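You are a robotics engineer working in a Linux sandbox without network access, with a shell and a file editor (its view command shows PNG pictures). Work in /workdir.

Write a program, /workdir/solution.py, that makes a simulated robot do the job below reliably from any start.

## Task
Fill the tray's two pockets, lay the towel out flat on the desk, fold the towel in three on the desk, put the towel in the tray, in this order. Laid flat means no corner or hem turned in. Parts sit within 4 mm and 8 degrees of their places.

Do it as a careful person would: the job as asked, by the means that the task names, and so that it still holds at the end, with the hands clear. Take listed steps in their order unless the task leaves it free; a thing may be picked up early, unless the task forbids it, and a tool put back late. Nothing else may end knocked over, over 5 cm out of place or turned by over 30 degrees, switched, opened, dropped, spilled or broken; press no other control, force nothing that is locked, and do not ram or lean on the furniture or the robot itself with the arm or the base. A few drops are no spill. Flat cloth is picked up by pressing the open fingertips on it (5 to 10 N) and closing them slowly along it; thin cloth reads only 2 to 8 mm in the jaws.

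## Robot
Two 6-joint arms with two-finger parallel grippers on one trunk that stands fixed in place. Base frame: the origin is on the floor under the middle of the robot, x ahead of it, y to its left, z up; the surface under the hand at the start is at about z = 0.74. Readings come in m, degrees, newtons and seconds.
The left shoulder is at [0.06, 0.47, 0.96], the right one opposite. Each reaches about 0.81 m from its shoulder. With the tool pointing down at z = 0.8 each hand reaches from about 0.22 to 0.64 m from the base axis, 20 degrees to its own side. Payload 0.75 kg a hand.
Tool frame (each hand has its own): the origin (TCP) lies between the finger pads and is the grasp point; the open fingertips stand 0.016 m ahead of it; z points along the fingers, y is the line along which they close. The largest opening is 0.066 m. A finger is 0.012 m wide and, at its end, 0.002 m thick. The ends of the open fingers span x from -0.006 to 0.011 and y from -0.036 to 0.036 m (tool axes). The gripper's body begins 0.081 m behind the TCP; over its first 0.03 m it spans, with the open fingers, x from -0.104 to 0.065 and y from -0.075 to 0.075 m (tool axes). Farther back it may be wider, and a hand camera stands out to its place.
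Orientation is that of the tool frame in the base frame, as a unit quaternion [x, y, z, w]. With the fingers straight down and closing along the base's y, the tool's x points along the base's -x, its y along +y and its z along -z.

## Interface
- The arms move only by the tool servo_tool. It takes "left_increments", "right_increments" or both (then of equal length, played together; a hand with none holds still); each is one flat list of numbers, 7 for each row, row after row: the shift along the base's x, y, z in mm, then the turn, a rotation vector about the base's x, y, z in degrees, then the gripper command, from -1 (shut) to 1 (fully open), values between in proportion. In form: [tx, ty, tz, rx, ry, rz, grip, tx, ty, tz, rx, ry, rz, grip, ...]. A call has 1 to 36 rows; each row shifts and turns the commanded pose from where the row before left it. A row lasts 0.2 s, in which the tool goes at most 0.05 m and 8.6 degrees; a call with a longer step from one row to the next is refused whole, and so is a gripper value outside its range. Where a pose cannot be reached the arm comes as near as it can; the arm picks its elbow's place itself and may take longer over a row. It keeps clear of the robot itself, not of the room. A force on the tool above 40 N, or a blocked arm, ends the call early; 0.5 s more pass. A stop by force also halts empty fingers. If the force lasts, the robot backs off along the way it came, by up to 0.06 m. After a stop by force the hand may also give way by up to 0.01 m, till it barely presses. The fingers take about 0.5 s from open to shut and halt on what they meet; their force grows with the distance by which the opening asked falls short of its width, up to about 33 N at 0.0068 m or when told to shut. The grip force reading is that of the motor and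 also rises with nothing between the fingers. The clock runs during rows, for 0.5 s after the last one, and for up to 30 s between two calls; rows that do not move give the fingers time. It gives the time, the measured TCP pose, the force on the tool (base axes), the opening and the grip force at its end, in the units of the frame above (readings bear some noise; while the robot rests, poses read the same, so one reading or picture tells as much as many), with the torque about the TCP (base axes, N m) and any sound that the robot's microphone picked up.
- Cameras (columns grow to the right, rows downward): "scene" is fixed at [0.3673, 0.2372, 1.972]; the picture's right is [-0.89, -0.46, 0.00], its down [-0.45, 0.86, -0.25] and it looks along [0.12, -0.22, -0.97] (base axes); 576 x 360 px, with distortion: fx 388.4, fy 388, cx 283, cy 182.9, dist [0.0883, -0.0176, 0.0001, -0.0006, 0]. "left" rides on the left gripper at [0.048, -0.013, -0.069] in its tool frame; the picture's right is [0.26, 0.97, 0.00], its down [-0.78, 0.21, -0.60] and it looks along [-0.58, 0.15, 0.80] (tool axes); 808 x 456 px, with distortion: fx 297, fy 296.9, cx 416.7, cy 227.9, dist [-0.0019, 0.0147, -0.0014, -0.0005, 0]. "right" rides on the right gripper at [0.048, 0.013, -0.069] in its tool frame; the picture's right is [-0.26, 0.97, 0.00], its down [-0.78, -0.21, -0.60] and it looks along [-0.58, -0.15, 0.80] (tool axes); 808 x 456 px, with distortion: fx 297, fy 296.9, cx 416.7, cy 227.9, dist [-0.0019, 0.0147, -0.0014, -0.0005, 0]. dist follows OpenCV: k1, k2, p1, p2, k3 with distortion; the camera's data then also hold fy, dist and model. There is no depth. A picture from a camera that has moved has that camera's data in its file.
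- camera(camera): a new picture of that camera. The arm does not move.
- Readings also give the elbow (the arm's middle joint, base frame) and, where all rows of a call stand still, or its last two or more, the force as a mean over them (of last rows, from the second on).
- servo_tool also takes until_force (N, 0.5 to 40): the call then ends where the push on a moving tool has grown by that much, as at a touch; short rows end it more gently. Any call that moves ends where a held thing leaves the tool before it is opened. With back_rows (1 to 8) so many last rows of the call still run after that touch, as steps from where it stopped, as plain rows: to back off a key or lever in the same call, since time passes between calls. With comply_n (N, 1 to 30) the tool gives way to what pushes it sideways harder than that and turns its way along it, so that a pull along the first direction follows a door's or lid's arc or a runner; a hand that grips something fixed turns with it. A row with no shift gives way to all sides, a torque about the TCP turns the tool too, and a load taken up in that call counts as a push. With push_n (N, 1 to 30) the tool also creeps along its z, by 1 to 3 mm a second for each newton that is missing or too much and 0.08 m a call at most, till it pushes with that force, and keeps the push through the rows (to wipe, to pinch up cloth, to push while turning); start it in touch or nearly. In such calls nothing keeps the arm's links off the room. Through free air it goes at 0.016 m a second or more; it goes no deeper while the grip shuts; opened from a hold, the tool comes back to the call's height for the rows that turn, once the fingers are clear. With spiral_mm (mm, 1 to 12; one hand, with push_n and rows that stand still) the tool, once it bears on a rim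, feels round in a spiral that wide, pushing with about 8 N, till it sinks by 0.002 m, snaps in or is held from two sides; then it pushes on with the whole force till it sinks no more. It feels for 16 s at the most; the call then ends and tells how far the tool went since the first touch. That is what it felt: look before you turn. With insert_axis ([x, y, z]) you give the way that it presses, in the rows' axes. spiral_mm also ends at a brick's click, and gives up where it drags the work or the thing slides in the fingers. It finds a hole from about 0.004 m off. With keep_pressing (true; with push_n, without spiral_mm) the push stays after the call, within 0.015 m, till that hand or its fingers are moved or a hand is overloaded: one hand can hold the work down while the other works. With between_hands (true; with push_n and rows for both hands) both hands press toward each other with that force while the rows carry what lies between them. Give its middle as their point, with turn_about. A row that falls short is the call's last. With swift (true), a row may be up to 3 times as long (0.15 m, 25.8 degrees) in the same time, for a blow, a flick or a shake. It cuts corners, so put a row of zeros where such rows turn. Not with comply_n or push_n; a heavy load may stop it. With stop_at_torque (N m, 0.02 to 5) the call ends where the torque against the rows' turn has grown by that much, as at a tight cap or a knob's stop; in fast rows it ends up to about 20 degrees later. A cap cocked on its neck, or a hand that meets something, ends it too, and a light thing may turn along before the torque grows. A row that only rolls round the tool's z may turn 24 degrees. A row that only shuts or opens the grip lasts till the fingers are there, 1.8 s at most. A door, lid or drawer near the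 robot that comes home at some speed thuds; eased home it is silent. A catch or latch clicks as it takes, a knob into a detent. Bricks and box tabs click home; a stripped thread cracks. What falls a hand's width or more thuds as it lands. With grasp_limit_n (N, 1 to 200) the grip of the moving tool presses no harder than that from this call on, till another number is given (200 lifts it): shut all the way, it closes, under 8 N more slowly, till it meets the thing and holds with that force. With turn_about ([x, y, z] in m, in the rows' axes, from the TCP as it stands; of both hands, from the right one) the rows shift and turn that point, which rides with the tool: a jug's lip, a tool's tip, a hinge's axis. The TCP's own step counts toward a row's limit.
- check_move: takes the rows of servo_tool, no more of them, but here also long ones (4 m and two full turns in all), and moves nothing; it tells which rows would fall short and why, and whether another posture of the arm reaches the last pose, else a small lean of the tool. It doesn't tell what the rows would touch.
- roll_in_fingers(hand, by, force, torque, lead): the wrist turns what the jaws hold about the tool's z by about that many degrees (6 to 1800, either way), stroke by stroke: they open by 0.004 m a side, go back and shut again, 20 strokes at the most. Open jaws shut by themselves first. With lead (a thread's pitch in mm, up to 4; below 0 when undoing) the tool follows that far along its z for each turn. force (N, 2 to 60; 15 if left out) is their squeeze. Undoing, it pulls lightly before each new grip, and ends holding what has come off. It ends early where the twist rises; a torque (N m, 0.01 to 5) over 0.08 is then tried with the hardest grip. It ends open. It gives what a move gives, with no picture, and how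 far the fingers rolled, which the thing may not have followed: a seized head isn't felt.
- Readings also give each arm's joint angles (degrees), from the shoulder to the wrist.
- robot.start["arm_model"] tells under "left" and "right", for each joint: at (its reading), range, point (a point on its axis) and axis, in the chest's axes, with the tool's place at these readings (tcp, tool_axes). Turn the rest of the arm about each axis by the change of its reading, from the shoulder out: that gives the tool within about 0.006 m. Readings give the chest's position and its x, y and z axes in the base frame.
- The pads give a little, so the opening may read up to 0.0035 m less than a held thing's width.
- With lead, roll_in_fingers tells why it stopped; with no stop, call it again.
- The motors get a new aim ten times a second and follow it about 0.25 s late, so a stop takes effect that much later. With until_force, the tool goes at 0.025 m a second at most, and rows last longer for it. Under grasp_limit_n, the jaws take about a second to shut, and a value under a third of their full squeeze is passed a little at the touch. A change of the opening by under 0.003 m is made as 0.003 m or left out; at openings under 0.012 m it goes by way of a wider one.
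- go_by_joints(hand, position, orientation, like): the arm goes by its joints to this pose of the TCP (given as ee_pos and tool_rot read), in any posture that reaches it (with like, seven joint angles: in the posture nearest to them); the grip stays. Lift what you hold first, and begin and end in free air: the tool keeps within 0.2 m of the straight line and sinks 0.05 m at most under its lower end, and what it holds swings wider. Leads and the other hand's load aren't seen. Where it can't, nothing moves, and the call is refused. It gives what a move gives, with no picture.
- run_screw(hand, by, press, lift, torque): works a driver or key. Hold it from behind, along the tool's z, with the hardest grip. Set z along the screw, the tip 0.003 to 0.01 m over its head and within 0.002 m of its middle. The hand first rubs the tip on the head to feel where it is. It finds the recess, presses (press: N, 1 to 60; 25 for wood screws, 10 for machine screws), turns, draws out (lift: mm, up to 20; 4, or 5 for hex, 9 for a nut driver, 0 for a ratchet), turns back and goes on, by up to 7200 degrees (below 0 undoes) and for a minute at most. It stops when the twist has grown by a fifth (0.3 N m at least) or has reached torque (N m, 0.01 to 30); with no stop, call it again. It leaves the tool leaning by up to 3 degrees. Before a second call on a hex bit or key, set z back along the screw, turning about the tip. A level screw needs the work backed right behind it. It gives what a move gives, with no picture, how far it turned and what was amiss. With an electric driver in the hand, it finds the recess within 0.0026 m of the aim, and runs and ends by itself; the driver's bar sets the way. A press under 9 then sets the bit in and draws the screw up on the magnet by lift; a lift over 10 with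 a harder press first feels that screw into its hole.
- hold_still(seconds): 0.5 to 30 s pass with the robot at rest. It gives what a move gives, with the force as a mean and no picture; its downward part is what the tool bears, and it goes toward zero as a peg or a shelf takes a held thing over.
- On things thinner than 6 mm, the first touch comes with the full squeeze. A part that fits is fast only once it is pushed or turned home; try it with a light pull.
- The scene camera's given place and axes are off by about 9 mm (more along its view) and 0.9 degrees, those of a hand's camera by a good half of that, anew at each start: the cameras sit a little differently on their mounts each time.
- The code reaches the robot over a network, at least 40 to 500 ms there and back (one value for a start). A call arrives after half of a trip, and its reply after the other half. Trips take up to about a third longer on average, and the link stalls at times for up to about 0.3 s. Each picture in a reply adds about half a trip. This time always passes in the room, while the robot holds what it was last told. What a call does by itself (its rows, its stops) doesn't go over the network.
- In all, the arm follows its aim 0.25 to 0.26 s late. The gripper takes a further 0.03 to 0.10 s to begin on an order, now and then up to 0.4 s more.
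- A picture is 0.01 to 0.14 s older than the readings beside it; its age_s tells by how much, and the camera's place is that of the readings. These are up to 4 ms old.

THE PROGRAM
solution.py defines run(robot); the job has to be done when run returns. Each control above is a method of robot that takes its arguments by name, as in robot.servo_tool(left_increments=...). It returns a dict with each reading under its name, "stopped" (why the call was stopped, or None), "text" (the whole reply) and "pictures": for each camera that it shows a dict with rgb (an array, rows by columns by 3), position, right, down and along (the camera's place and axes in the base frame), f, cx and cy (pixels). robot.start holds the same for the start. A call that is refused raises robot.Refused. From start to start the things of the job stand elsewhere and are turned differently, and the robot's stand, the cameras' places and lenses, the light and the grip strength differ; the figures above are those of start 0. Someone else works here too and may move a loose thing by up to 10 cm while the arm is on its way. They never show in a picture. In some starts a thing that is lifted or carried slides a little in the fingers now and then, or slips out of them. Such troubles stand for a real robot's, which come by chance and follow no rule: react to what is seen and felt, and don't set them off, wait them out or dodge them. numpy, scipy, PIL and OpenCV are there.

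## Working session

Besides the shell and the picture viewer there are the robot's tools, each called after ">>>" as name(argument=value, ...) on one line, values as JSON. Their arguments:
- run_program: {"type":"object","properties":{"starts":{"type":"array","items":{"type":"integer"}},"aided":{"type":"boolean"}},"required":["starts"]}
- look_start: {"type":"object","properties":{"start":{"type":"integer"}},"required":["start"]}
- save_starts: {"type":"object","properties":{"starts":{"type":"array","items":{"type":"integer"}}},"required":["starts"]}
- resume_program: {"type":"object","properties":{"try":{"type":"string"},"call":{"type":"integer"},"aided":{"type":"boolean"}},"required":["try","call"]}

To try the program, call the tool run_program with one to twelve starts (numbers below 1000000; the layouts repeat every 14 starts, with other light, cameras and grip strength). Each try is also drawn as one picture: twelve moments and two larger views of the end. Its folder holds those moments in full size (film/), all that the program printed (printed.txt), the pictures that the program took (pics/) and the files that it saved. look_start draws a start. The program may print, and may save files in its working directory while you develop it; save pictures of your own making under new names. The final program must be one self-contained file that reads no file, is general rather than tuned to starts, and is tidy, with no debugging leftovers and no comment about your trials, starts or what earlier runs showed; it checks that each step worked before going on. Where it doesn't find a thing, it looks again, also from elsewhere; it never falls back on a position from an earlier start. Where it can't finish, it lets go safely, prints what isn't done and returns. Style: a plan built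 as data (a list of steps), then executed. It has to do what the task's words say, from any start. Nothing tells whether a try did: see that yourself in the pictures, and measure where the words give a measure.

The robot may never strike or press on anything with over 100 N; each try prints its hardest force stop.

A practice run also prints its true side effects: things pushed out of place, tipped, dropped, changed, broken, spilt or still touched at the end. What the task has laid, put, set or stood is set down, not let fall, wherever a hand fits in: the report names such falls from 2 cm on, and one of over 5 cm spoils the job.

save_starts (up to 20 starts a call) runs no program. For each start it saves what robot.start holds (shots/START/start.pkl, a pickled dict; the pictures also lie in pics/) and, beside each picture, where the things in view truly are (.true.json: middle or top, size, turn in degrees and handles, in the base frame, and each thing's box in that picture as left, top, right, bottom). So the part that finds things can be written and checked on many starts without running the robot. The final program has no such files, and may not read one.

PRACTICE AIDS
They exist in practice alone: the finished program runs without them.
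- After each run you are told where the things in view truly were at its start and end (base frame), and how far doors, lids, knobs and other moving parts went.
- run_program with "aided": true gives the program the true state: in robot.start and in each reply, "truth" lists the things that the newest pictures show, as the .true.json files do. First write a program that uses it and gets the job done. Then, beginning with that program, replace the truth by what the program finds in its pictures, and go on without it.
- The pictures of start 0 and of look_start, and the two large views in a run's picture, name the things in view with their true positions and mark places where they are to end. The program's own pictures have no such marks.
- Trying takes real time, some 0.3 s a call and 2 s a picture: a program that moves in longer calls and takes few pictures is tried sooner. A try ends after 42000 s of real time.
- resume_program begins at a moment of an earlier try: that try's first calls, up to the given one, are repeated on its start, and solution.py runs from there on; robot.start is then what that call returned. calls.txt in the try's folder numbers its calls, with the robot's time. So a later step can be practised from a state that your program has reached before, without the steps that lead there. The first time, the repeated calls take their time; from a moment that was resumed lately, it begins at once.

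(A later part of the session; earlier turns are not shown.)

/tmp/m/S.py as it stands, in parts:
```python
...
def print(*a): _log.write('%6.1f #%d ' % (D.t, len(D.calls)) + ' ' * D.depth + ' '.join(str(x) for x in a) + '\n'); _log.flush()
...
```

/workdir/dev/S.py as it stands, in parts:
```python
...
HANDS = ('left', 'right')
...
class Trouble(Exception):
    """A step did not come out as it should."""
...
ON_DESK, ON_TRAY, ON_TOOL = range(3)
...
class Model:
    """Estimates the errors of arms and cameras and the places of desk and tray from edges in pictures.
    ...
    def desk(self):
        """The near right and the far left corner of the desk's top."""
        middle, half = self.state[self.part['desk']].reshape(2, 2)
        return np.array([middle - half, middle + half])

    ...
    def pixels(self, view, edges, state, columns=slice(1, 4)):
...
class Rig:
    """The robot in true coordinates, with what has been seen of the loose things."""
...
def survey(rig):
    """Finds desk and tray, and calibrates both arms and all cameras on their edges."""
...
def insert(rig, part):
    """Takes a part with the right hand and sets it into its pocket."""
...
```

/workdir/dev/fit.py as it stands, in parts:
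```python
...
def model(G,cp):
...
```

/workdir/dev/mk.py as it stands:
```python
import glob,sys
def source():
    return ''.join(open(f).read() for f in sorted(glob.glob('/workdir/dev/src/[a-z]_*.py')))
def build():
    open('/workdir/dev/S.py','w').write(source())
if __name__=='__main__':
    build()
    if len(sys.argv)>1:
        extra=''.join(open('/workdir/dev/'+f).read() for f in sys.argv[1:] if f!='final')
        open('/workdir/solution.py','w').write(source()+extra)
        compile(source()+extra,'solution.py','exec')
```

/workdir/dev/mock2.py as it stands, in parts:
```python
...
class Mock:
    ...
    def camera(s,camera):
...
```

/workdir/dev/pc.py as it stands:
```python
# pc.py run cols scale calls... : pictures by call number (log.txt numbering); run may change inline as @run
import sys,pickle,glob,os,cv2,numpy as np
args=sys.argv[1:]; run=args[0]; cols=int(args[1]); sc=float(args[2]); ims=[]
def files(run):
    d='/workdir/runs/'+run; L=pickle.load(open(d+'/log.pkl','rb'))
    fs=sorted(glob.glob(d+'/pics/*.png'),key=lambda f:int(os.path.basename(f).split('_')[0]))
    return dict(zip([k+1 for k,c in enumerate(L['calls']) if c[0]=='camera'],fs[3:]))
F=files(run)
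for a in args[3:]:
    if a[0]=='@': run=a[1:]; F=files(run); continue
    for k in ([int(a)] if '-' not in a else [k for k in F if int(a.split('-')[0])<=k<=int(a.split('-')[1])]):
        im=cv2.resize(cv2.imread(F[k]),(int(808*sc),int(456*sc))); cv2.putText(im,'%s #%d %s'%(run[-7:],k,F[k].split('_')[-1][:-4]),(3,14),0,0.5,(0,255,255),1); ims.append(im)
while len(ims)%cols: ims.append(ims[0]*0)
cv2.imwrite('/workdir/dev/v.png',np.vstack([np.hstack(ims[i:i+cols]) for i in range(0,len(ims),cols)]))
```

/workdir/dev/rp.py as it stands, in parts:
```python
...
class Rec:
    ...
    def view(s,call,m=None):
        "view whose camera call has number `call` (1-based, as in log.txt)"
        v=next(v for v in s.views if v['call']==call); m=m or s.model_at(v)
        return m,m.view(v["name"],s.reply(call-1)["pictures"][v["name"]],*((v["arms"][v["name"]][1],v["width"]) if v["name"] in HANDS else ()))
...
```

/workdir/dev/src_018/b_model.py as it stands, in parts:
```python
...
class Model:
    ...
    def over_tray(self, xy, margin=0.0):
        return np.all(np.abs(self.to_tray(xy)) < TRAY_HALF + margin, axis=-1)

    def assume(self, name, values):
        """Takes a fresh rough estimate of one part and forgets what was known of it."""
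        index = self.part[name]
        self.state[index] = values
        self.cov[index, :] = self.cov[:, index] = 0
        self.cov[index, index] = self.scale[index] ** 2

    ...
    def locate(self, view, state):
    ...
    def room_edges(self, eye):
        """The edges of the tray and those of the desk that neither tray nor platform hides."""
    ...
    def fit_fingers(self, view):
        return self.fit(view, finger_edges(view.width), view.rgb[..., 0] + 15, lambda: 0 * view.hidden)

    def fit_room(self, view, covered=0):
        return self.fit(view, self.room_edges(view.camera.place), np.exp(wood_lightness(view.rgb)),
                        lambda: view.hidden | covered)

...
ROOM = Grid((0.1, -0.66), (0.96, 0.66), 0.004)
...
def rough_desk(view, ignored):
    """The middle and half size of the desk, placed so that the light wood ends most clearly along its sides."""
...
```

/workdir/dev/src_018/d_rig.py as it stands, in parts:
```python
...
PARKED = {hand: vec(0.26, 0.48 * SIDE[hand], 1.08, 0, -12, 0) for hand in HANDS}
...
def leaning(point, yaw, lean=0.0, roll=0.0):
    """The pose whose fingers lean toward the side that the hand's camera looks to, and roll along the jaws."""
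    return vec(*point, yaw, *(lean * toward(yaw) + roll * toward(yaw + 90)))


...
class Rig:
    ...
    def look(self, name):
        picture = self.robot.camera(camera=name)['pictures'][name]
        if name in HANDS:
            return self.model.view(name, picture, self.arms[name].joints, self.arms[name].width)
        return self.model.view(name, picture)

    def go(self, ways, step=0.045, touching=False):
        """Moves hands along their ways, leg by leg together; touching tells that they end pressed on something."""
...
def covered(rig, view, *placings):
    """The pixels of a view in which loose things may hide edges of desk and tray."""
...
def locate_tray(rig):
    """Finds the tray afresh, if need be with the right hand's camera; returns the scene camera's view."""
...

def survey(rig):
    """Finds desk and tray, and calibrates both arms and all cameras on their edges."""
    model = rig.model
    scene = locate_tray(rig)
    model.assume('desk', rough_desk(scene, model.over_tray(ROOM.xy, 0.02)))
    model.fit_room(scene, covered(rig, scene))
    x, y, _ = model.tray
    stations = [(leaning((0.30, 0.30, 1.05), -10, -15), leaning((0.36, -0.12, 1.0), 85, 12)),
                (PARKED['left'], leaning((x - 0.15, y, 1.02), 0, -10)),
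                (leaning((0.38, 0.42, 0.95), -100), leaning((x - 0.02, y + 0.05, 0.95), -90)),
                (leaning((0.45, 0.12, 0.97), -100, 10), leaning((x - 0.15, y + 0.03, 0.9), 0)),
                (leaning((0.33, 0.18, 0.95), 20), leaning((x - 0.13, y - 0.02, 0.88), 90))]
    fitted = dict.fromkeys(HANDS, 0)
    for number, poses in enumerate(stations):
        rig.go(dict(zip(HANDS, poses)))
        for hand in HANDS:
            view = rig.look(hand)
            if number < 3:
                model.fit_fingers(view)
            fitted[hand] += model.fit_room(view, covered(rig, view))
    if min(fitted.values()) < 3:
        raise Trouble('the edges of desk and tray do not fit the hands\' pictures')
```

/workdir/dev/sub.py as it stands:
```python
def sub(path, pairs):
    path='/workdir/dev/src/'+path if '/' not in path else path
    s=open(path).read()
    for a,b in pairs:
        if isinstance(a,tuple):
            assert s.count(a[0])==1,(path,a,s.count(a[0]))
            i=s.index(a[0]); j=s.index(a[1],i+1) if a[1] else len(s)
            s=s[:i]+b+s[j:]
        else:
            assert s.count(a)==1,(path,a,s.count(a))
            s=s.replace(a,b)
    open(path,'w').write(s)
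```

View /workdir/dev/v.png

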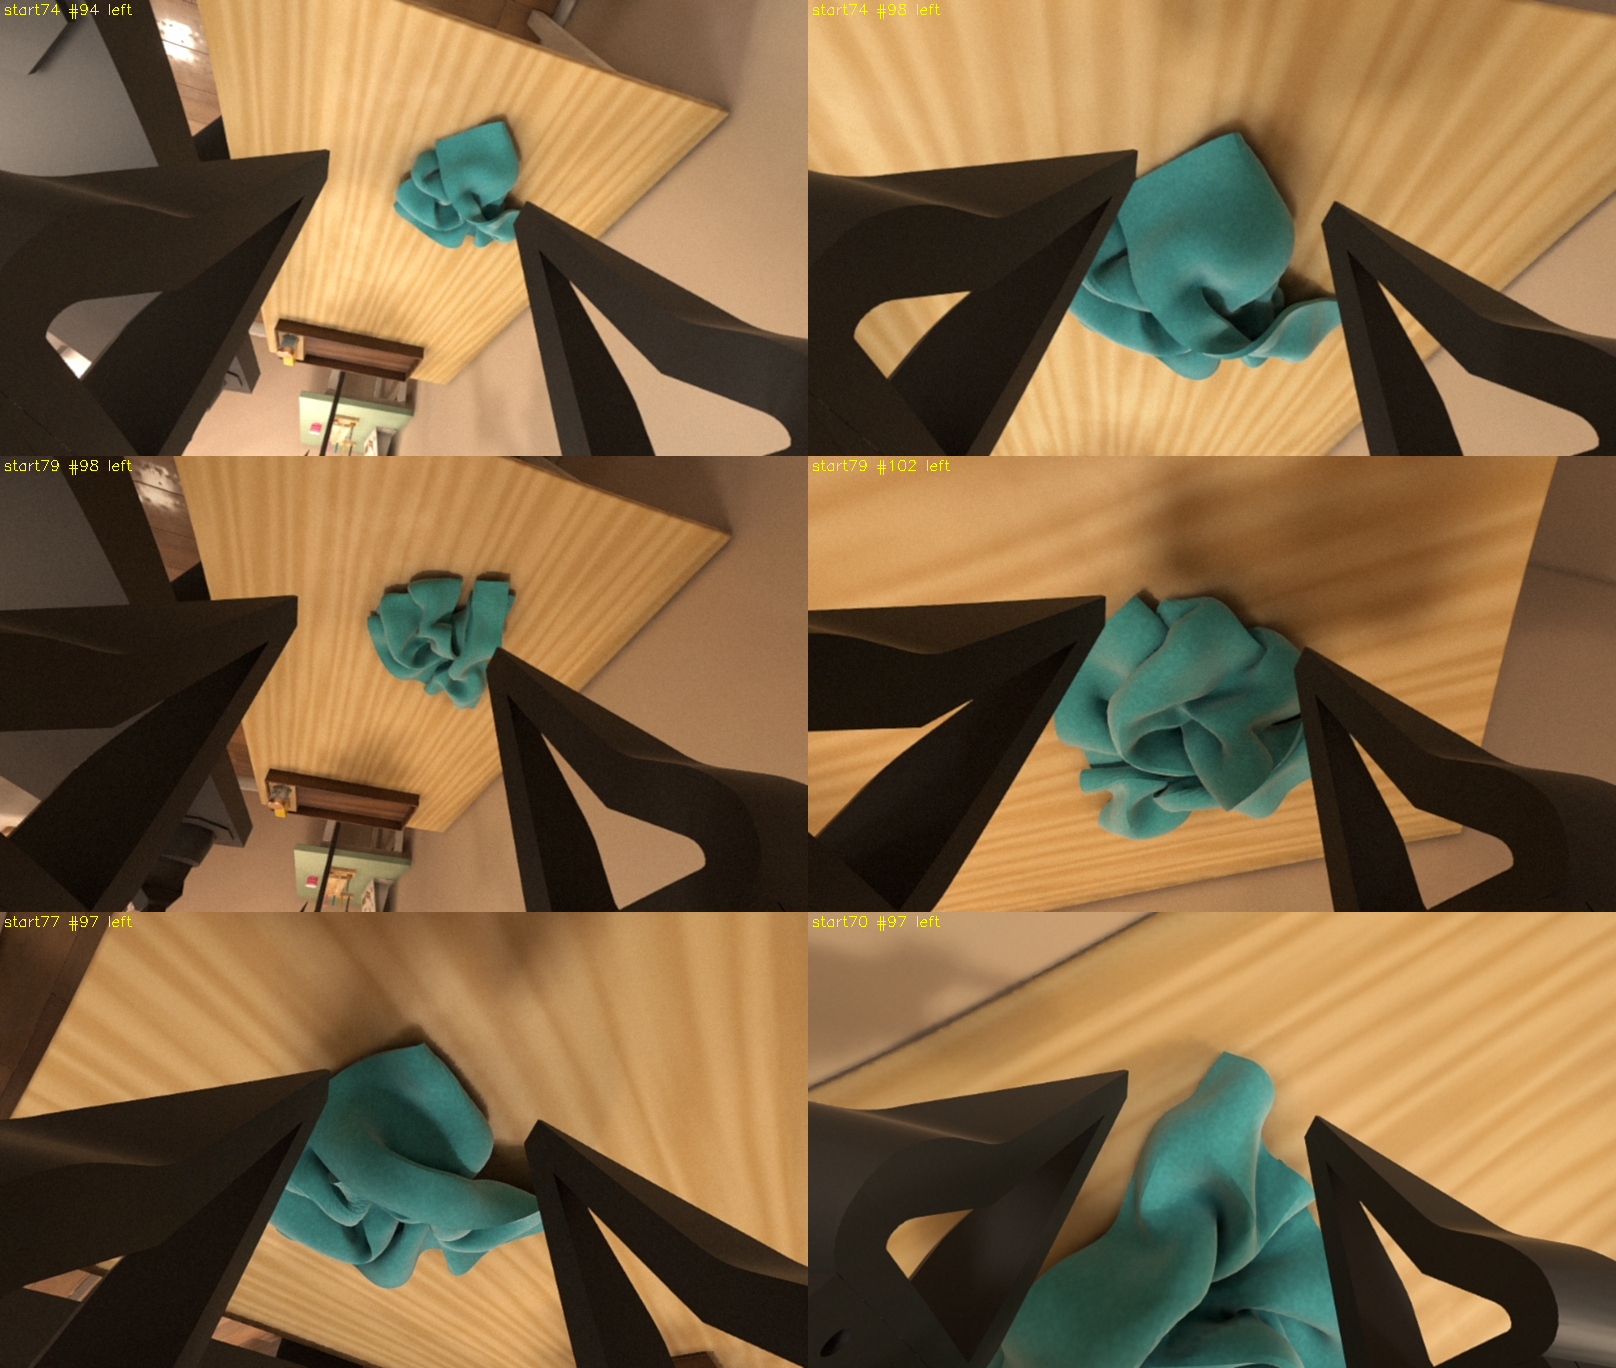

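```bash
cd /workdir; cat dev/src/b_model.py; head -12 runs/018_start71/log.txt | cut -c1-200; python3 dev/pc.py 018_start71 4 0.5 1-18
```

```text
# ---------------------------------------------------------------- the tray and the fingers

# In the tray's own frame x runs from the pocket block toward the towel's bay.
TRAY_HALF = vec(0.2, 0.1)
TRAY_WALL = 0.006
RIM_Z, BLOCK_Z, POCKET_EDGE_Z, TRAY_FLOOR_Z = 0.774, 0.7665, 0.7647, 0.745
BLOCK_END = -0.128
ROUND_POCKET, ROUND_POCKET_RADIUS = vec(-0.161, 0.048), 0.022
SLOT, SLOT_HALF = vec(-0.161, -0.038), vec(0.0152, 0.036)

# A finger's outline in the tool frame, from its outer root over its tip to its inner root,
# with y counted outward from the pad.
FINGER = np.array([[16.8, 16.2, -20.0], [9.6, 0.25, 15.5], [-0.2, -0.1, 14.7], [-12.4, 3.2, -20.0]]) / 1000

ON_DESK, ON_TRAY, ON_TOOL = range(3)


def edge(frame, start, end, light, count):
    """Samples of an edge: rows of (frame, point, point a little along, point a little to the light side)."""
    start, end = vec(*start), vec(*end)
    points = start + np.linspace(0.04, 0.96, count)[:, None] * (end - start)
    return np.c_[np.full(count, frame), points, points + 1e-4 * unit(end - start), points + 1e-4 * vec(*light)]


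def box_side(frame, centre, half, axis, sign, z, light, count):
    out = np.eye(2)[axis] * sign
    middle, along = centre + out * half, np.eye(2)[1 - axis] * half
    return edge(frame, (*(middle - along), z), (*(middle + along), z), (*(out * light), 0), count)


def tray_edges(eye):
    """The tray's edges between light and dark wood, as seen from a point of its own frame."""
    edges = []
    block = vec((BLOCK_END - TRAY_HALF[0] + TRAY_WALL) / 2, 0)
    block_half = vec(BLOCK_END - block[0], TRAY_HALF[1] - TRAY_WALL)
    close = norm(eye - vec(*block, BLOCK_Z)) < 0.5
    for axis in (0, 1):
        for sign in (-1, 1):
            outside = sign * eye[axis] > TRAY_HALF[axis]
            edges.append(box_side(ON_TRAY, 0, TRAY_HALF, axis, sign, DESK_Z if outside else RIM_Z, 1, 20 + 14 * axis))
            outside = sign * (eye[axis] - block[axis]) > block_half[axis]
            if (axis, sign) == (0, 1):
                edges.append(box_side(ON_TRAY, block, block_half, axis, sign, BLOCK_Z, -1, 20))
            elif close:
                edges.append(box_side(ON_TRAY, block, block_half, axis, sign, RIM_Z if outside else BLOCK_Z,
                                      -1, 20 - 13 * axis))
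            if close:
                edges.append(box_side(ON_TRAY, SLOT, SLOT_HALF, axis, sign, POCKET_EDGE_Z, 1, 10 - 5 * axis))
    for angle in range(0, 360 * int(close), 18):
        point = ROUND_POCKET + ROUND_POCKET_RADIUS * toward(angle)
        edges.append(edge(ON_TRAY, (*point, POCKET_EDGE_Z), (*(point + 1e-4 * toward(angle + 90)), POCKET_EDGE_Z),
                          (*toward(angle), 0), 1))
    return np.concatenate(edges)


def finger_outlines(width):
    return [(FINGER + vec(0, width / 2, 0)) * vec(1, sign, 1) for sign in (-1, 1)]


def finger_edges(width):
    edges = []
    for sign, (root, outer, inner, heel) in zip((-1, 1), finger_outlines(width)):
        edges += [edge(ON_TOOL, outer, root, (1, 0, 0), 12), edge(ON_TOOL, outer, inner, (0, 0, 1), 5),
                  edge(ON_TOOL, inner, heel, (-1, -sign, 0), 12)]
    return np.concatenate(edges)


# ---------------------------------------------------------------- calibration

DESK_COLOUR = vec(200, 155, 85)


def wood_lightness(rgb):
    return np.log(np.maximum(rgb[..., 0] + rgb[..., 1] - 1.5 * rgb[..., 2], 0) + 15)


@dataclass
class View:
    """A picture, white-balanced, with the calibrated camera and tool pose that belong to it."""
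    name: str
    rgb: np.ndarray
    raw: Camera
    joints: np.ndarray
    width: float
    camera: Camera = None
    tool: tuple = None
    hidden: np.ndarray = None


class Model:
    """Estimates the errors of arms and cameras and the places of desk and tray from edges in pictures.

    An arm has six joint offsets, a shift, and a turn and a shift of its camera's mount. The
    last six numbers of the state are the small errors of one picture alone.
    """
    ARM = [0.6, 0.3, 0.3, 2.5, 2.5, 2.5] + [0.008] * 3 + [0.6] * 3 + [0.005] * 3
    SPREADS = {'left': ARM, 'right': ARM, 'scene': [0.7] * 3 + [0.007] * 3, 'desk': [0.015, 0.015, 0.002, 0.002],
               'tray': [0.01, 0.01, 2.0], 'picture': [0.12] * 3 + [0.0004] * 3}

    def __init__(self, start):
        ends = np.cumsum([len(s) for s in self.SPREADS.values()])
        self.part = {name: np.arange(end - len(s), end) for (name, s), end in zip(self.SPREADS.items(), ends)}
        self.scale = np.concatenate(list(self.SPREADS.values()))
        self.state = np.zeros(len(self.scale))
        self.cov = np.diag(self.scale ** 2)
        self.gain = {}
        self.random = np.random.default_rng(0)
        self.mount = {}
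        for hand in HANDS:
            camera, axes = Camera.of(start['pictures'][hand]), quaternion_axes(start[hand + '_tool_rot'])
            self.mount[hand] = (axes.T @ (camera.place - start[hand + '_ee_pos']), axes.T @ camera.axes)

    @property
    def desk(self):
        """The near right and the far left corner of the desk's top."""
        middle, half = self.state[self.part['desk']].reshape(2, 2)
        return np.array([middle - half, middle + half])

    @property
    def tray(self):
        """The x, y and yaw of the tray's middle."""
        return self.state[self.part['tray']]

    def from_tray(self, xy):
        return self.tray[:2] + np.asarray(xy) @ turn(0, 0, self.tray[2])[:2, :2].T

    def to_tray(self, xy):
        return (np.asarray(xy)[..., :2] - self.tray[:2]) @ turn(0, 0, self.tray[2])[:2, :2]

    def on_desk(self, xy, margin=0.0):
        xy = np.asarray(xy)[..., :2]
        return np.all((xy > self.desk[0] + margin) & (xy < self.desk[1] - margin), axis=-1)

    def over_tray(self, xy, margin=0.0):
        return np.all(np.abs(self.to_tray(xy)) < TRAY_HALF + margin, axis=-1)

    def assume(self, name, values):
        """Takes a fresh rough estimate of one part and forgets what was known of it."""
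        index = self.part[name]
        self.state[index] = values
        self.cov[index, :] = self.cov[:, index] = 0
        self.cov[index, index] = self.scale[index] ** 2

    def tool(self, hand, joints, state=None):
        """Where the tool truly is when the joints read so."""
        errors = (self.state if state is None else state)[self.part[hand]]
        point, axes = forward(hand, joints + errors[:6])
        return point + errors[6:9], axes

    def joints(self, hand, pose):
        """What the joints read when the tool truly has this pose."""
        errors = self.state[self.part[hand]]
        return inverse(hand, pose[:3] - errors[6:9], axes_of(pose)) - errors[:6]

    def wrist_span(self, hand, pose):
        """How far the arm has to stretch from shoulder to wrist for a pose."""
        shoulder = SHOULDER[hand] + self.state[self.part[hand]][6:9]
        return norm(pose[:3] - WRIST_TO_TCP * axes_of(pose)[:, 2] - shoulder)

    def view(self, name, picture, joints=None, width=0.0):
        rgb = picture['rgb'].astype(np.float32)
        view = View(name, rgb, Camera.of(picture), joints, width)
        self.locate(view, self.state)
        if name not in self.gain:
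            colours, seen = from_above(view, Grid((0.3, -0.45), (0.7, 0.45), 0.01), DESK_Z)
            colours = colours[seen]
            warm = colours[colours[:, 0] > np.median(colours[:, 0])]
            self.gain[name] = (DESK_COLOUR / np.median(warm, axis=0)).astype(np.float32)
        rgb *= self.gain[name]
        return view

    def poses(self, view, state):
        if view.name not in HANDS:
            errors = state[self.part['scene']]
            return view.raw.at(view.raw.place + errors[3:], view.raw.axes @ turn(*errors[:3])), None
        errors, own = state[self.part[view.name]], state[self.part['picture']]
        point, axes = self.tool(view.name, view.joints, state)
        point, axes = point + own[3:], axes @ turn(*own[:3])
        place, mount = self.mount[view.name]
        return view.raw.at(point + axes @ (place + errors[12:]), axes @ mount @ turn(*errors[9:12])), (point, axes)

    def locate(self, view, state):
        view.camera, view.tool = self.poses(view, state)
        view.hidden = np.zeros(view.rgb.shape[:2], np.uint8)
        if view.tool is not None:
            for outline in finger_outlines(view.width):
                root, outer, inner, heel = view.camera.project(view.tool[0] + outline @ view.tool[1].T)
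                shape = [outer + 2000 * unit(root - outer), outer, inner, inner + 2000 * unit(heel - inner)]
                cv2.fillPoly(view.hidden, [np.round(shape).astype(np.int32)], 1)
            view.hidden = cv2.dilate(view.hidden, np.ones((7, 7), np.uint8))

    def pixels(self, view, edges, state, columns=slice(1, 4)):
        camera, tool = self.poses(view, state)
        points = edges[:, columns].copy()
        desk, tray = state[self.part['desk']], state[self.part['tray']]
        on = edges[:, 0] == ON_DESK
        points[on, :2] = desk[:2] + (2 * points[on, :2] - 1) * desk[2:]
        on = edges[:, 0] == ON_TRAY
        points[on] = points[on] @ turn(0, 0, tray[2]).T + vec(*tray[:2], 0)
        if tool is not None:
            on = edges[:, 0] == ON_TOOL
            points[on] = points[on] @ tool[1].T + tool[0]
        return camera.project(points)

    def room_edges(self, eye):
        """The edges of the tray and those of the desk that neither tray nor platform hides."""
        edges = [tray_edges(vec(*self.to_tray(eye), eye[2]))]
        low, span = self.desk[0], self.desk[1] - self.desk[0]
        for axis in (0, 1):
            for sign in (-1, 1):
                bound = self.desk[int(sign > 0), axis]
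                if sign * (eye[axis] - bound) < 0 and (axis == 1 or bound > PLATFORM_END + 0.02):
                    side = box_side(ON_DESK, 0.5, 0.5, axis, sign, DESK_Z, -1, 56 - 20 * axis)
                    points = np.c_[low + side[:, 1:3] * span, side[:, 3]]
                    sight = points + (eye - points) * (RIM_Z - DESK_Z) / (eye[2] - DESK_Z)
                    edges.append(side[~self.over_tray(sight, 0.006)])
        return np.concatenate(edges)

    def fit_fingers(self, view):
        return self.fit(view, finger_edges(view.width), view.rgb[..., 0] + 15, lambda: 0 * view.hidden)

    def fit_room(self, view, covered=0):
        return self.fit(view, self.room_edges(view.camera.place), np.exp(wood_lightness(view.rgb)),
                        lambda: view.hidden | covered)

    def fit(self, view, edges, image, blocked):
        """Matches known edges in a picture and refines the whole state; False if they do not fit."""
        edges = edges[view.camera.shows(self.pixels(view, edges, self.state), 4)]
        if len(edges) < 20:
            return False
        image = cv2.GaussianBlur(image, (0, 0), 0.7)
        free = np.concatenate([self.part[name] for name in (view.name, 'desk', 'tray', 'picture')])
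        state, information = self.state.copy(), np.linalg.inv(self.cov)
        for radius in (None, 6.0, 3.0, 2.0) if view.name in HANDS else (3.0, 2.0, 2.0):
            pixels = self.pixels(view, edges, state)
            normal = unit(self.pixels(view, edges, state, slice(4, 7)) - pixels)[:, ::-1] * vec(-1, 1)
            normal *= np.sign(np.sum((self.pixels(view, edges, state, slice(7, 10)) - pixels) * normal, 1))[:, None]
            slope = np.zeros((len(edges), len(state)))
            for k in free:
                step = np.eye(len(state))[k] * self.scale[k] * 1e-3
                slope[:, k] = np.sum((self.pixels(view, edges, state + step) - pixels) * normal, 1) / step[k]
            offsets = np.arange(-(radius or 70) - 2, (radius or 70) + 2.1, 0.5)
            contrast = step_response(image, pixels, normal, offsets, blocked())
            if radius is None:
                state += self.search(contrast, offsets, slope)
            else:
                found, shifts = strongest(contrast[:, 4:-4], offsets[4:-4])
                change = np.zeros(len(state))
                for _ in range(5):
                    misses = shifts - slope @ change
                    weights = 0.7 * found / (1 + (misses / (0.35 * radius)) ** 2)
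                    updated = information + slope.T @ (slope * weights[:, None])
                    change = np.linalg.solve(updated, slope.T @ (weights * shifts) - information @ (state - self.state))
                state += change
            self.locate(view, state)
        usable = view.camera.shows(pixels) & (sample(blocked(), pixels[None])[0] == 0)
        matches = np.sum(usable & found & (np.abs(misses) < 1))
        if matches < max(15, 0.55 * usable.sum()):
            self.locate(view, self.state)
            return False
        self.state, self.cov = state, np.linalg.inv(updated)
        self.assume('picture', 0.0)
        return True

    def search(self, contrast, offsets, slope):
        """The change of state, within what is still uncertain, that brings most samples onto edges."""
        root = np.linalg.cholesky(self.cov)
        directions = np.linalg.svd(slope @ root, full_matrices=False)[2][:12]
        effect = slope @ root @ directions.T
        mean, cov, rows = np.zeros(len(directions)), np.eye(len(directions)), np.arange(len(slope))
        for blur in (8, 8, 6, 5, 4, 3, 2, 1.5):
            merit = np.clip(ndimage.gaussian_filter1d(contrast, 2 * blur, axis=1) * 5 * blur, 0, 0.4)
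            draws = mean + self.random.standard_normal((1200, len(mean))) @ np.linalg.cholesky(cov).T
            columns = np.clip(np.round(2 * (draws @ effect.T - offsets[0])).astype(int), 0, len(offsets) - 1)
            best = draws[np.argsort(0.15 * np.sum(draws ** 2, 1) - merit[rows, columns].sum(1))[:60]]
            mean, cov = best.mean(0), 1.5 * np.cov(best.T) + 1e-6 * np.eye(len(mean))
        return root @ directions.T @ mean


def step_response(image, pixels, normal, offsets, blocked=None):
    """How fast an image brightens along each normal, as a share of its lighter side per half pixel."""
    line = pixels[:, None] + offsets[:, None] * normal[:, None]
    along = (normal[:, ::-1] * vec(-1, 1))[:, None]
    profile = np.mean([sample(image, line + k * along, np.nan) for k in (-2, 0, 2)], 0)
    level = ndimage.maximum_filter1d(np.nan_to_num(profile, nan=1.0), 25, axis=1)
    response = np.nan_to_num(np.gradient(profile, axis=1)) / level
    if blocked is not None:
        response[sample(blocked, line) > 0] = 0
    return response


def strongest(response, offsets, least=0.015):
    """For each row, whether it has a clear peak, and the peak's offset."""
    rows, peak = np.arange(len(response)), response.argmax(1)
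    inner = np.clip(peak, 1, len(offsets) - 2)
    before, top, after = (response[rows, inner + k] for k in (-1, 0, 1))
    fraction = np.clip(0.5 * (before - after) / np.minimum(before - 2 * top + after, -1e-9), -0.5, 0.5)
    return (peak == inner) & (top > least) & (before > 0) & (after > 0), offsets[inner] + fraction * (offsets[1] - offsets[0])


ROOM = Grid((0.1, -0.66), (0.96, 0.66), 0.004)


def from_above(view, grid, z):
    """A picture laid onto a level, and where it truly shows that level."""
    pixels = view.camera.project(grid.points(z))
    return sample(view.rgb, pixels), view.camera.shows(pixels) & (sample(view.hidden, pixels) == 0)


def largest_patch(mask):
    labels, count = ndimage.label(mask)
    return labels == 1 + np.argmax(np.bincount(labels.ravel(), minlength=2)[1:]) if count else mask


def rough_tray(view):
    """The x, y and yaw at which the tray's pattern of dark and light wood fits best, or None."""
    rgb, seen = from_above(view, ROOM, BLOCK_Z)
    seen &= rgb[..., 2] < rgb[..., 0] + 15
    light = seen * np.clip((wood_lightness(rgb) - wood_lightness(DESK_COLOUR) + 0.3) / 0.25, -1, 1)
    patch = Grid((-0.26, -0.26), (0.261, 0.261), ROOM.cell)
    best = (0.0, None)
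    for yaw in range(-180, 180, 3):
        own = patch.xy @ turn(0, 0, yaw)[:2, :2]
        whole, inside, around = (np.all(np.abs(own) < TRAY_HALF + k, -1) for k in (0, -TRAY_WALL, 0.025))
        pockets = (norm(own - ROUND_POCKET) < ROUND_POCKET_RADIUS) | np.all(np.abs(own - SLOT) < SLOT_HALF, -1)
        block = inside & (own[..., 0] < BLOCK_END)
        areas = ((whole & ~block, -0.35), (pockets, -0.15), (block & ~pockets, 0.2), (around & ~whole, 0.3))
        pattern = sum(weight * area / area.sum() for area, weight in areas)
        score = cv2.filter2D(light.astype(np.float32), -1, pattern, borderType=cv2.BORDER_CONSTANT)
        if score.max() > best[0]:
            best = (score.max(), vec(*ROOM.xy.reshape(-1, 2)[score.argmax()], yaw))
    return best[1] if best[0] > 0.36 else None


def rough_desk(view, ignored):
    """The middle and half size of the desk, placed so that the light wood ends most clearly along its sides."""
    rgb, seen = from_above(view, ROOM, DESK_Z)
    usable = ndimage.binary_erosion(seen, iterations=4) & ~ignored
    middles = []
    for axis, values in enumerate((ROOM.xs, ROOM.ys)):
        rise = ndimage.gaussian_filter(wood_lightness(rgb), 1.5, order=(1 - axis, axis))
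        band = usable & (np.abs(ROOM.xy[..., 1 - axis] - (0.0, 0.5)[axis]) < (0.4, 0.22)[axis])
        profile = np.sum(np.clip(rise, -0.06, 0.06) * band, 1 - axis) / (band.sum(1 - axis) + 10)
        first, last = (np.interp(values + sign * DESK_HALF[axis], values, profile, 0, 0) for sign in (-1, 1))
        middles.append(values[np.argmax((axis == 1) * first - last)])
    return vec(*middles, *DESK_HALF)
   0.0 #0 > survey 
  23.7 #17 Could not find desk and tray: the edges of desk and tray do not fit the hands' pictures.
  23.7 #17 > free_hands 
  26.1 #19 > survey 
  50.2 #36 Could not find desk and tray: the edges of desk and tray do not fit the hands' pictures.
  50.2 #36 > free_hands 
  52.6 #38 > survey 
  76.5 #55 Could not find desk and tray: the edges of desk and tray do not fit the hands' pictures.
  76.5 #55 > free_hands 
  78.9 #57 Not done: find desk and tray; bring the jar to the right hand; set the jar into its pocket; bring the soap to the right hand; set the soap into its pocket; take a corner of the towel; take 
```

View /workdir/dev/v.png

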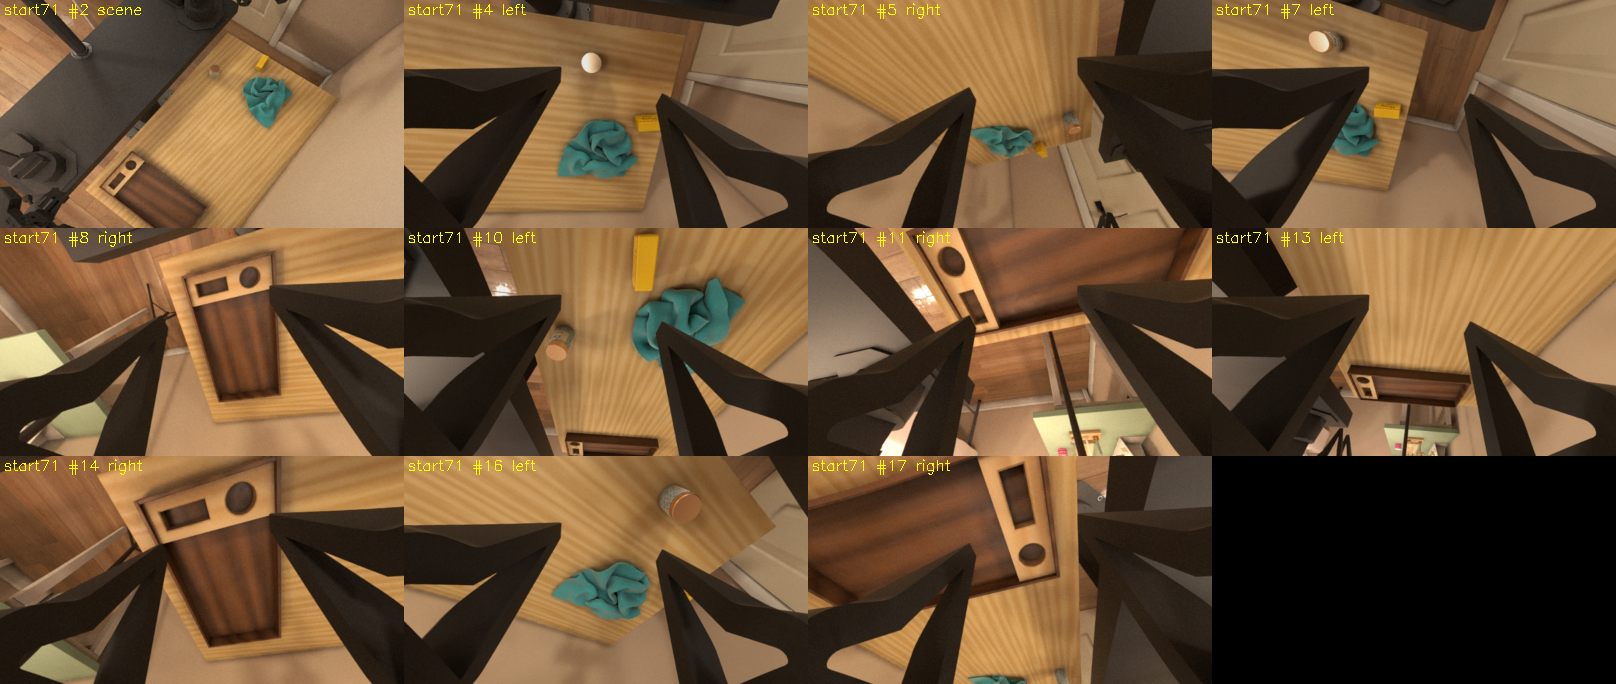

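```bash
cd /workdir; cat > dev/t32.py <<'EOF'
from rp import *
fit=Model.fit
def f(m,view,edges,image,blocked):
    r=fit(m,view,edges,image,blocked)
    if V: print(view.name,'fingers' if edges[0,0]==ON_TOOL else 'room',r,m.state[m.part[view.name]][:6].round(2),(1000*m.state[m.part[view.name]][6:9]).round(),m.state[m.part[view.name]][9:12].round(2),(1000*m.state[m.part[view.name]][12:]).round(),m.desk.ravel(),m.tray)
    if edges[0,0]!=ON_TOOL: R.append(view.name[0].upper() if r else view.name[0])
    if V and edges[0,0]!=ON_TOOL:
        im=np.clip(view.rgb,0,255).astype(np.uint8)[...,::-1].copy()
        for p in m.pixels(view,edges,m.state): cv2.circle(im,np.clip(p,-99,999).astype(int),2,(0,0,255),-1)
        ims.append(cv2.resize(im,(538,304)))
    return r
Model.fit=f; V=len(sys.argv)==2
for run in sys.argv[1:]:
    R=[]; ims=[]; rec=Rec(run); rig=Rig(rec)
    try: survey(rig)
    except Trouble as e: print(e)
    print(run,''.join(R),rig.model.desk.ravel(),rig.model.tray,flush=True)
if V:
    while len(ims)%3: ims.append(ims[0]*0)
    cv2.imwrite('/workdir/dev/v.png',np.vstack([np.hstack(ims[i:i+3]) for i in range(0,len(ims),3)]))
EOF
cd dev; python3 t32.py 018_start71
```

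```text
scene room True [ 0.35 -0.06  0.13  0.   -0.   -0.  ] [] [] [] [ 0.2   -0.493  0.792  0.495] [ 0.444 -0.339  0.922]
left fingers True [ 0.  0. -0.  0.  0.  0.] [0. 0. 0.] [ 0.31 -0.03 -0.6 ] [-1.  2. -3.] [ 0.2   -0.493  0.792  0.495] [ 0.444 -0.339  0.922]
left room True [-0.03  0.06  0.03  0.34  1.03  1.75] [ 2. -4. -2.] [ 0.33  0.02 -0.6 ] [-1.  2. -3.] [ 0.198 -0.491  0.791  0.498] [ 0.442 -0.336  0.924]
right fingers True [ 0.  0.  0. -0.  0.  0.] [0. 0. 0.] [-0.3  -0.32  0.73] [-4. -6. -1.] [ 0.198 -0.491  0.791  0.498] [ 0.442 -0.336  0.924]
right room True [-0.09  0.27  0.09  2.64 -3.09 -0.31] [ 13.  10. -21.] [-0.31 -0.23  0.74] [-4. -6. -1.] [ 0.192 -0.495  0.785  0.494] [ 0.437 -0.341  0.949]
left fingers True [0.15 0.04 0.03 0.4  1.08 1.95] [-3. -7. -2.] [ 0.34 -0.02 -0.61] [-1.  2. -3.] [ 0.192 -0.495  0.785  0.494] [ 0.437 -0.341  0.948]
left room True [-0.09  0.02  0.    0.38  1.28  1.78] [-3. -9. -1.] [ 0.32 -0.06 -0.62] [-1.  2. -3.] [ 0.192 -0.495  0.785  0.494] [ 0.436 -0.34   0.948]
right fingers True [-0.08  0.27  0.09  2.66 -3.08 -0.3 ] [ 13.  11. -22.] [-0.32 -0.25  0.73] [-4. -6. -1.] [ 0.192 -0.495  0.785  0.494] [ 0.436 -0.34   0.948]
right room False [-0.08  0.27  0.09  2.66 -3.08 -0.3 ] [ 13.  11. -22.] [-0.32 -0.25  0.73] [-4. -6. -1.] [ 0.192 -0.495  0.785  0.494] [ 0.436 -0.34   0.948]
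left fingers True [-0.08  0.02  0.    0.36  1.27  1.79] [-3. -9. -1.] [ 0.33 -0.07 -0.62] [-1.  2. -3.] [ 0.192 -0.495  0.785  0.494] [ 0.436 -0.34   0.948]
left room True [-0.2  -0.01  0.11  0.14  0.93  1.63] [-4. -6.  0.] [ 0.58 -0.14 -0.6 ] [-1.  3. -4.] [ 0.192 -0.494  0.787  0.498] [ 0.437 -0.34   0.763]
right fingers True [-0.06  0.27  0.08  2.65 -3.09 -0.29] [ 14.  12. -21.] [-0.34 -0.26  0.75] [-4. -6. -1.] [ 0.192 -0.494  0.787  0.498] [ 0.437 -0.34   0.763]
right room False [-0.06  0.27  0.08  2.65 -3.09 -0.29] [ 14.  12. -21.] [-0.34 -0.26  0.75] [-4. -6. -1.] [ 0.192 -0.494  0.787  0.498] [ 0.437 -0.34   0.763]
left room True [-0.12  0.07  0.12  0.18  0.81  1.72] [-5. -4.  0.] [ 0.55 -0.13 -0.6 ] [-1.  3. -4.] [ 0.192 -0.494  0.787  0.499] [ 0.437 -0.341  0.515]
right room False [-0.05  0.27  0.08  2.66 -3.11 -0.28] [ 14.  12. -21.] [-0.34 -0.25  0.75] [-4. -6. -1.] [ 0.192 -0.494  0.787  0.499] [ 0.437 -0.341  0.515]
left room True [-0.12  0.06  0.1   0.11  0.89  1.74] [-5. -5.  0.] [ 0.49 -0.13 -0.61] [-1.  3. -4.] [ 0.192 -0.494  0.787  0.499] [ 0.437 -0.341  0.516]
right room False [-0.05  0.27  0.08  2.66 -3.11 -0.28] [ 14.  12. -21.] [-0.34 -0.26  0.75] [-4. -6. -1.] [ 0.192 -0.494  0.787  0.499] [ 0.437 -0.341  0.516]
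the edges of desk and tray do not fit the hands' pictures
018_start71 SLRLrLrLrLr [ 0.192 -0.494  0.787  0.499] [ 0.437 -0.341  0.516]
```

View /workdir/dev/v.png

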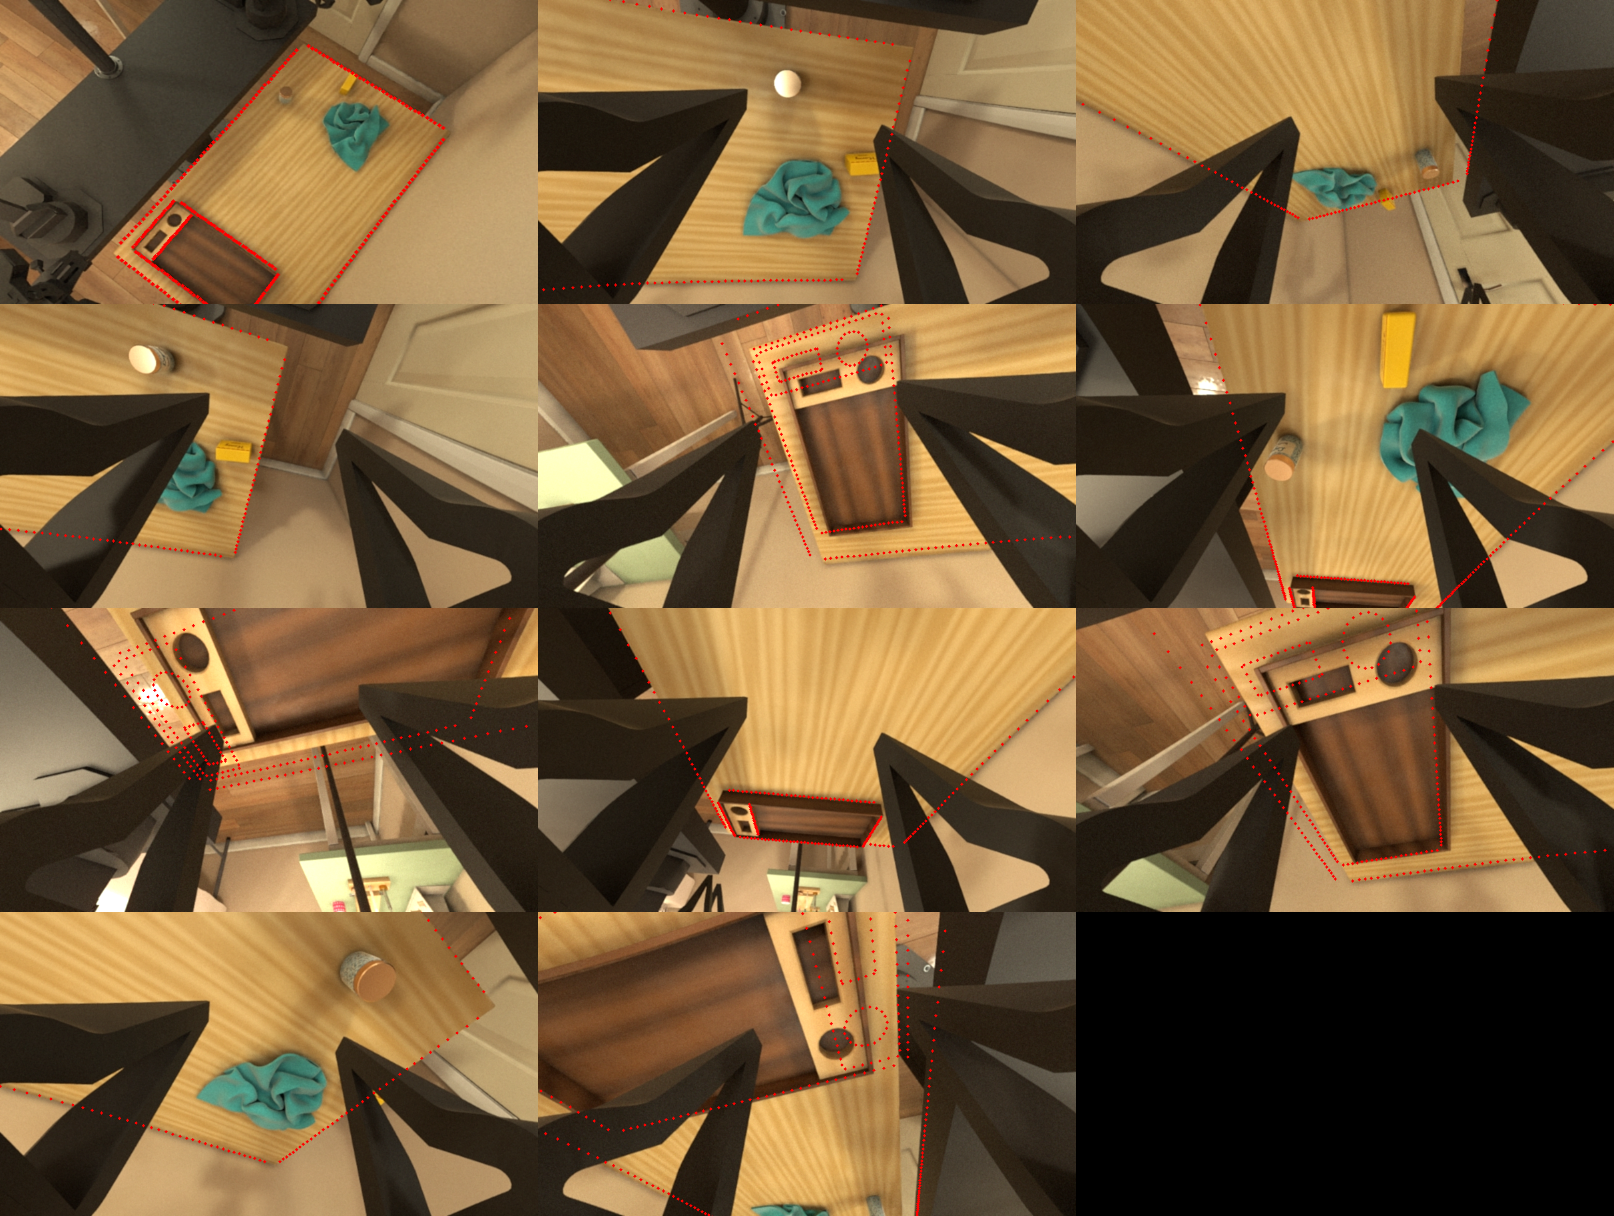

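```bash
cd /workdir; cat > /tmp/ed3.py <<'EOF'
import sys; sys.path.insert(0,'dev')
from sub import sub
sub('d_rig.py',[
(('def survey(rig):',None),'''def calibrate(rig, views):
    """Fits one hand's views in turn; if too few agree, the first has misled, and another one begins."""
    model = rig.model
    for view in views[:3]:
        model.fit_fingers(view)
    state, cov = model.state.copy(), model.cov.copy()
    for first in range(len(views)):
        if sum(model.fit_room(view, covered(rig, view)) for view in views[first:] + views[:first]) >= 4:
            return
        model.state, model.cov = state.copy(), cov.copy()
    raise Trouble('the edges of desk and tray do not fit the hands\\' pictures')


def survey(rig):
    """Finds desk and tray, and calibrates both arms and all cameras on their edges."""
    model = rig.model
    scene = locate_tray(rig)
    model.assume('desk', rough_desk(scene, model.over_tray(ROOM.xy, 0.02)))
    model.fit_room(scene, covered(rig, scene))
    x, y, _ = model.tray
    stations = [(leaning((0.30, 0.30, 1.05), -10, -15), leaning((0.36, -0.12, 1.0), 85, 12)),
                (PARKED['left'], leaning((x - 0.15, y, 1.02), 0, -10)),
                (leaning((0.38, 0.42, 0.95), -100), leaning((x - 0.02, y + 0.05, 0.95), -90)),
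                (leaning((0.45, 0.12, 0.97), -100, 10), leaning((x - 0.15, y + 0.03, 0.9), 0)),
                (leaning((0.33, 0.18, 0.95), 20), leaning((x - 0.13, y - 0.02, 0.88), 90))]
    views = {hand: [] for hand in HANDS}
    for poses in stations:
        rig.go(dict(zip(HANDS, poses)))
        for hand in HANDS:
            views[hand].append(rig.look(hand))
    calibrate(rig, views['right'][1:] + views['right'][:1])
    calibrate(rig, views['left'])
''')])
sub('b_model.py',[
('''        return self.fit(view, self.room_edges(view.camera.place), np.exp''','''        self.locate(view, self.state)
        return self.fit(view, self.room_edges(view.camera.place), np.exp''')])
EOF
python3 /tmp/ed3.py; cd dev; (python3 t32.py $(cd ../runs; ls -d 018_* 017_*) > /tmp/a.txt &  sleep 2; python3 t32.py $(cd ../runs; ls -d 015_* 014_*) > /tmp/b.txt; wait); cat /tmp/a.txt /tmp/b.txt
```

```text
017_start57 SRRRRRLLLLL [ 0.202 -0.474  0.797  0.515] [ 0.446 -0.325  0.067]
017_start58 SRRRRRLLLLL [ 0.202 -0.484  0.797  0.505] [ 0.446 -0.334  0.032]
017_start59 SRRRRRLLLLL [ 0.202 -0.488  0.797  0.502] [ 0.446 -0.338  0.049]
017_start60 SRRRRRLLLLL [ 0.21  -0.482  0.805  0.508] [ 0.454 -0.332 -0.017]
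017_start61 SRRRRRLLLLL [ 0.201 -0.479  0.796  0.512] [ 0.445 -0.329  0.02 ]
017_start62 SRRRRRLLLLL [ 0.204 -0.487  0.8    0.502] [ 0.448 -0.338  0.01 ]
017_start63 SRRRRRLLLLL [ 0.155 -0.48   0.75   0.511] [ 0.399 -0.331  0.022]
017_start64 SRRRRRLLLLL [ 0.153 -0.481  0.748  0.508] [ 0.397 -0.331  0.037]
017_start65 SRRRRRLLLLL [ 0.203 -0.481  0.799  0.509] [ 0.448 -0.332  0.025]
017_start66 SRRRRRLLLLL [ 0.202 -0.489  0.797  0.501] [ 0.446 -0.34   0.006]
017_start67 SRRRRRLLLLL [ 0.197 -0.485  0.792  0.504] [ 0.441 -0.335  0.016]
017_start68 SRRRRRLLLLL [ 0.206 -0.479  0.8    0.511] [ 0.45  -0.329  0.012]
018_start69 SRRRRRLLLLL [ 0.249 -0.536  0.844  0.454] [ 0.493 -0.386 -0.009]
018_start70 SRRRRRLlLLL [ 0.238 -0.539  0.833  0.451] [ 0.483 -0.39  -0.037]
018_start71 SRRRRRLLLLL [ 0.201 -0.486  0.796  0.504] [ 0.445 -0.336  0.045]
018_start72 SRRRRRLLLLL [ 0.201 -0.482  0.796  0.506] [ 0.446 -0.333 -0.04 ]
018_start73 SRRRRRLLLLL [ 0.206 -0.497  0.801  0.494] [ 0.451 -0.347  0.01 ]
018_start74 SRRRRRLLLLL [ 0.201 -0.483  0.796  0.506] [ 0.445 -0.334  0.022]
018_start75 SRRRRRLLLLL [ 0.198 -0.482  0.795  0.509] [ 0.442 -0.332  0.053]
018_start76 SRRRRRLLLLL [ 0.204 -0.489  0.799  0.501] [ 0.449 -0.339  0.012]
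018_start77 SRRRRRLLLLL [ 0.15  -0.482  0.746  0.505] [ 0.396 -0.333 -0.034]
018_start78 SRRRRRLLLLL [ 0.152 -0.478  0.747  0.51 ] [ 0.395 -0.329  0.057]
018_start79 SRRRRRLLLLL [ 0.196 -0.481  0.792  0.508] [ 0.441 -0.332  0.016]
018_start80 SRRRRRLLLLL [ 0.195 -0.488  0.789  0.502] [ 0.439 -0.339  0.004]
014_start33 SRRRRRLLLLL [ 0.206 -0.486  0.801  0.507] [ 0.45  -0.336  0.036]
014_start34 SRRRRRLLLLL [ 0.2   -0.474  0.795  0.515] [ 0.444 -0.325 -0.008]
014_start35 SRRRRRLLLLL [ 0.149 -0.484  0.744  0.507] [ 0.392 -0.335  0.047]
014_start36 SRRRRRLLLLL [ 0.148 -0.476  0.744  0.511] [ 0.394 -0.326  0.095]
014_start37 SRRRRRLLLLL [ 0.201 -0.488  0.798  0.504] [ 0.445 -0.338  0.017]
014_start38 SRRRRRLLLLL [ 0.2   -0.484  0.795  0.506] [ 0.445 -0.334  0.049]
014_start39 SRRRRRLLLLL [ 0.193 -0.49   0.789  0.499] [ 0.438 -0.341  0.012]
014_start40 SRRRRRLLLLL [ 0.204 -0.48   0.799  0.511] [ 0.448 -0.331  0.043]
014_start41 SRRRRRLLLLL [ 0.253 -0.527  0.848  0.463] [ 0.497 -0.377  0.043]
014_start42 SRRRRRLLLLL [ 0.253 -0.523  0.849  0.469] [ 0.497 -0.374  0.028]
014_start43 SRRRRRLLLLL [ 0.196 -0.483  0.791  0.507] [ 0.44  -0.333  0.007]
014_start44 SRRRRRLLLLL [ 0.205 -0.482  0.799  0.509] [ 0.449 -0.333  0.017]
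015_start45 SRRRRRLLLLL [ 0.204 -0.475  0.799  0.516] [ 0.448 -0.326  0.004]
015_start46 SRRRRRLLLLL [ 0.206 -0.484  0.8    0.505] [ 0.45  -0.334 -0.017]
015_start47 SRRRRRLLLLL [ 0.186 -0.469  0.783  0.523] [ 0.432 -0.32   0.1  ]
015_start48 SRRRRRLLLLL [ 0.21  -0.486  0.806  0.505] [ 0.454 -0.337  0.012]
015_start49 SRRRRRLLLLL [ 0.156 -0.481  0.751  0.509] [ 0.401 -0.331  0.043]Traceback (most recent call last):
  File "/workdir/dev/t32.py", line 15, in <module>
    try: survey(rig)
         ~~~~~~^^^^^
  File "/workdir/dev/S.py", line 1117, in survey
    views[hand].append(rig.look(hand))
                       ~~~~~~~~^^^^^^
  File "/workdir/dev/S.py", line 978, in look
    picture = self.robot.camera(camera=name)['pictures'][name]
              ~~~~~~~~~~~~~~~~~~~~~~~~~~~~~~~~~~~~~~~~~~^^^^^^
KeyError: 'left'
```

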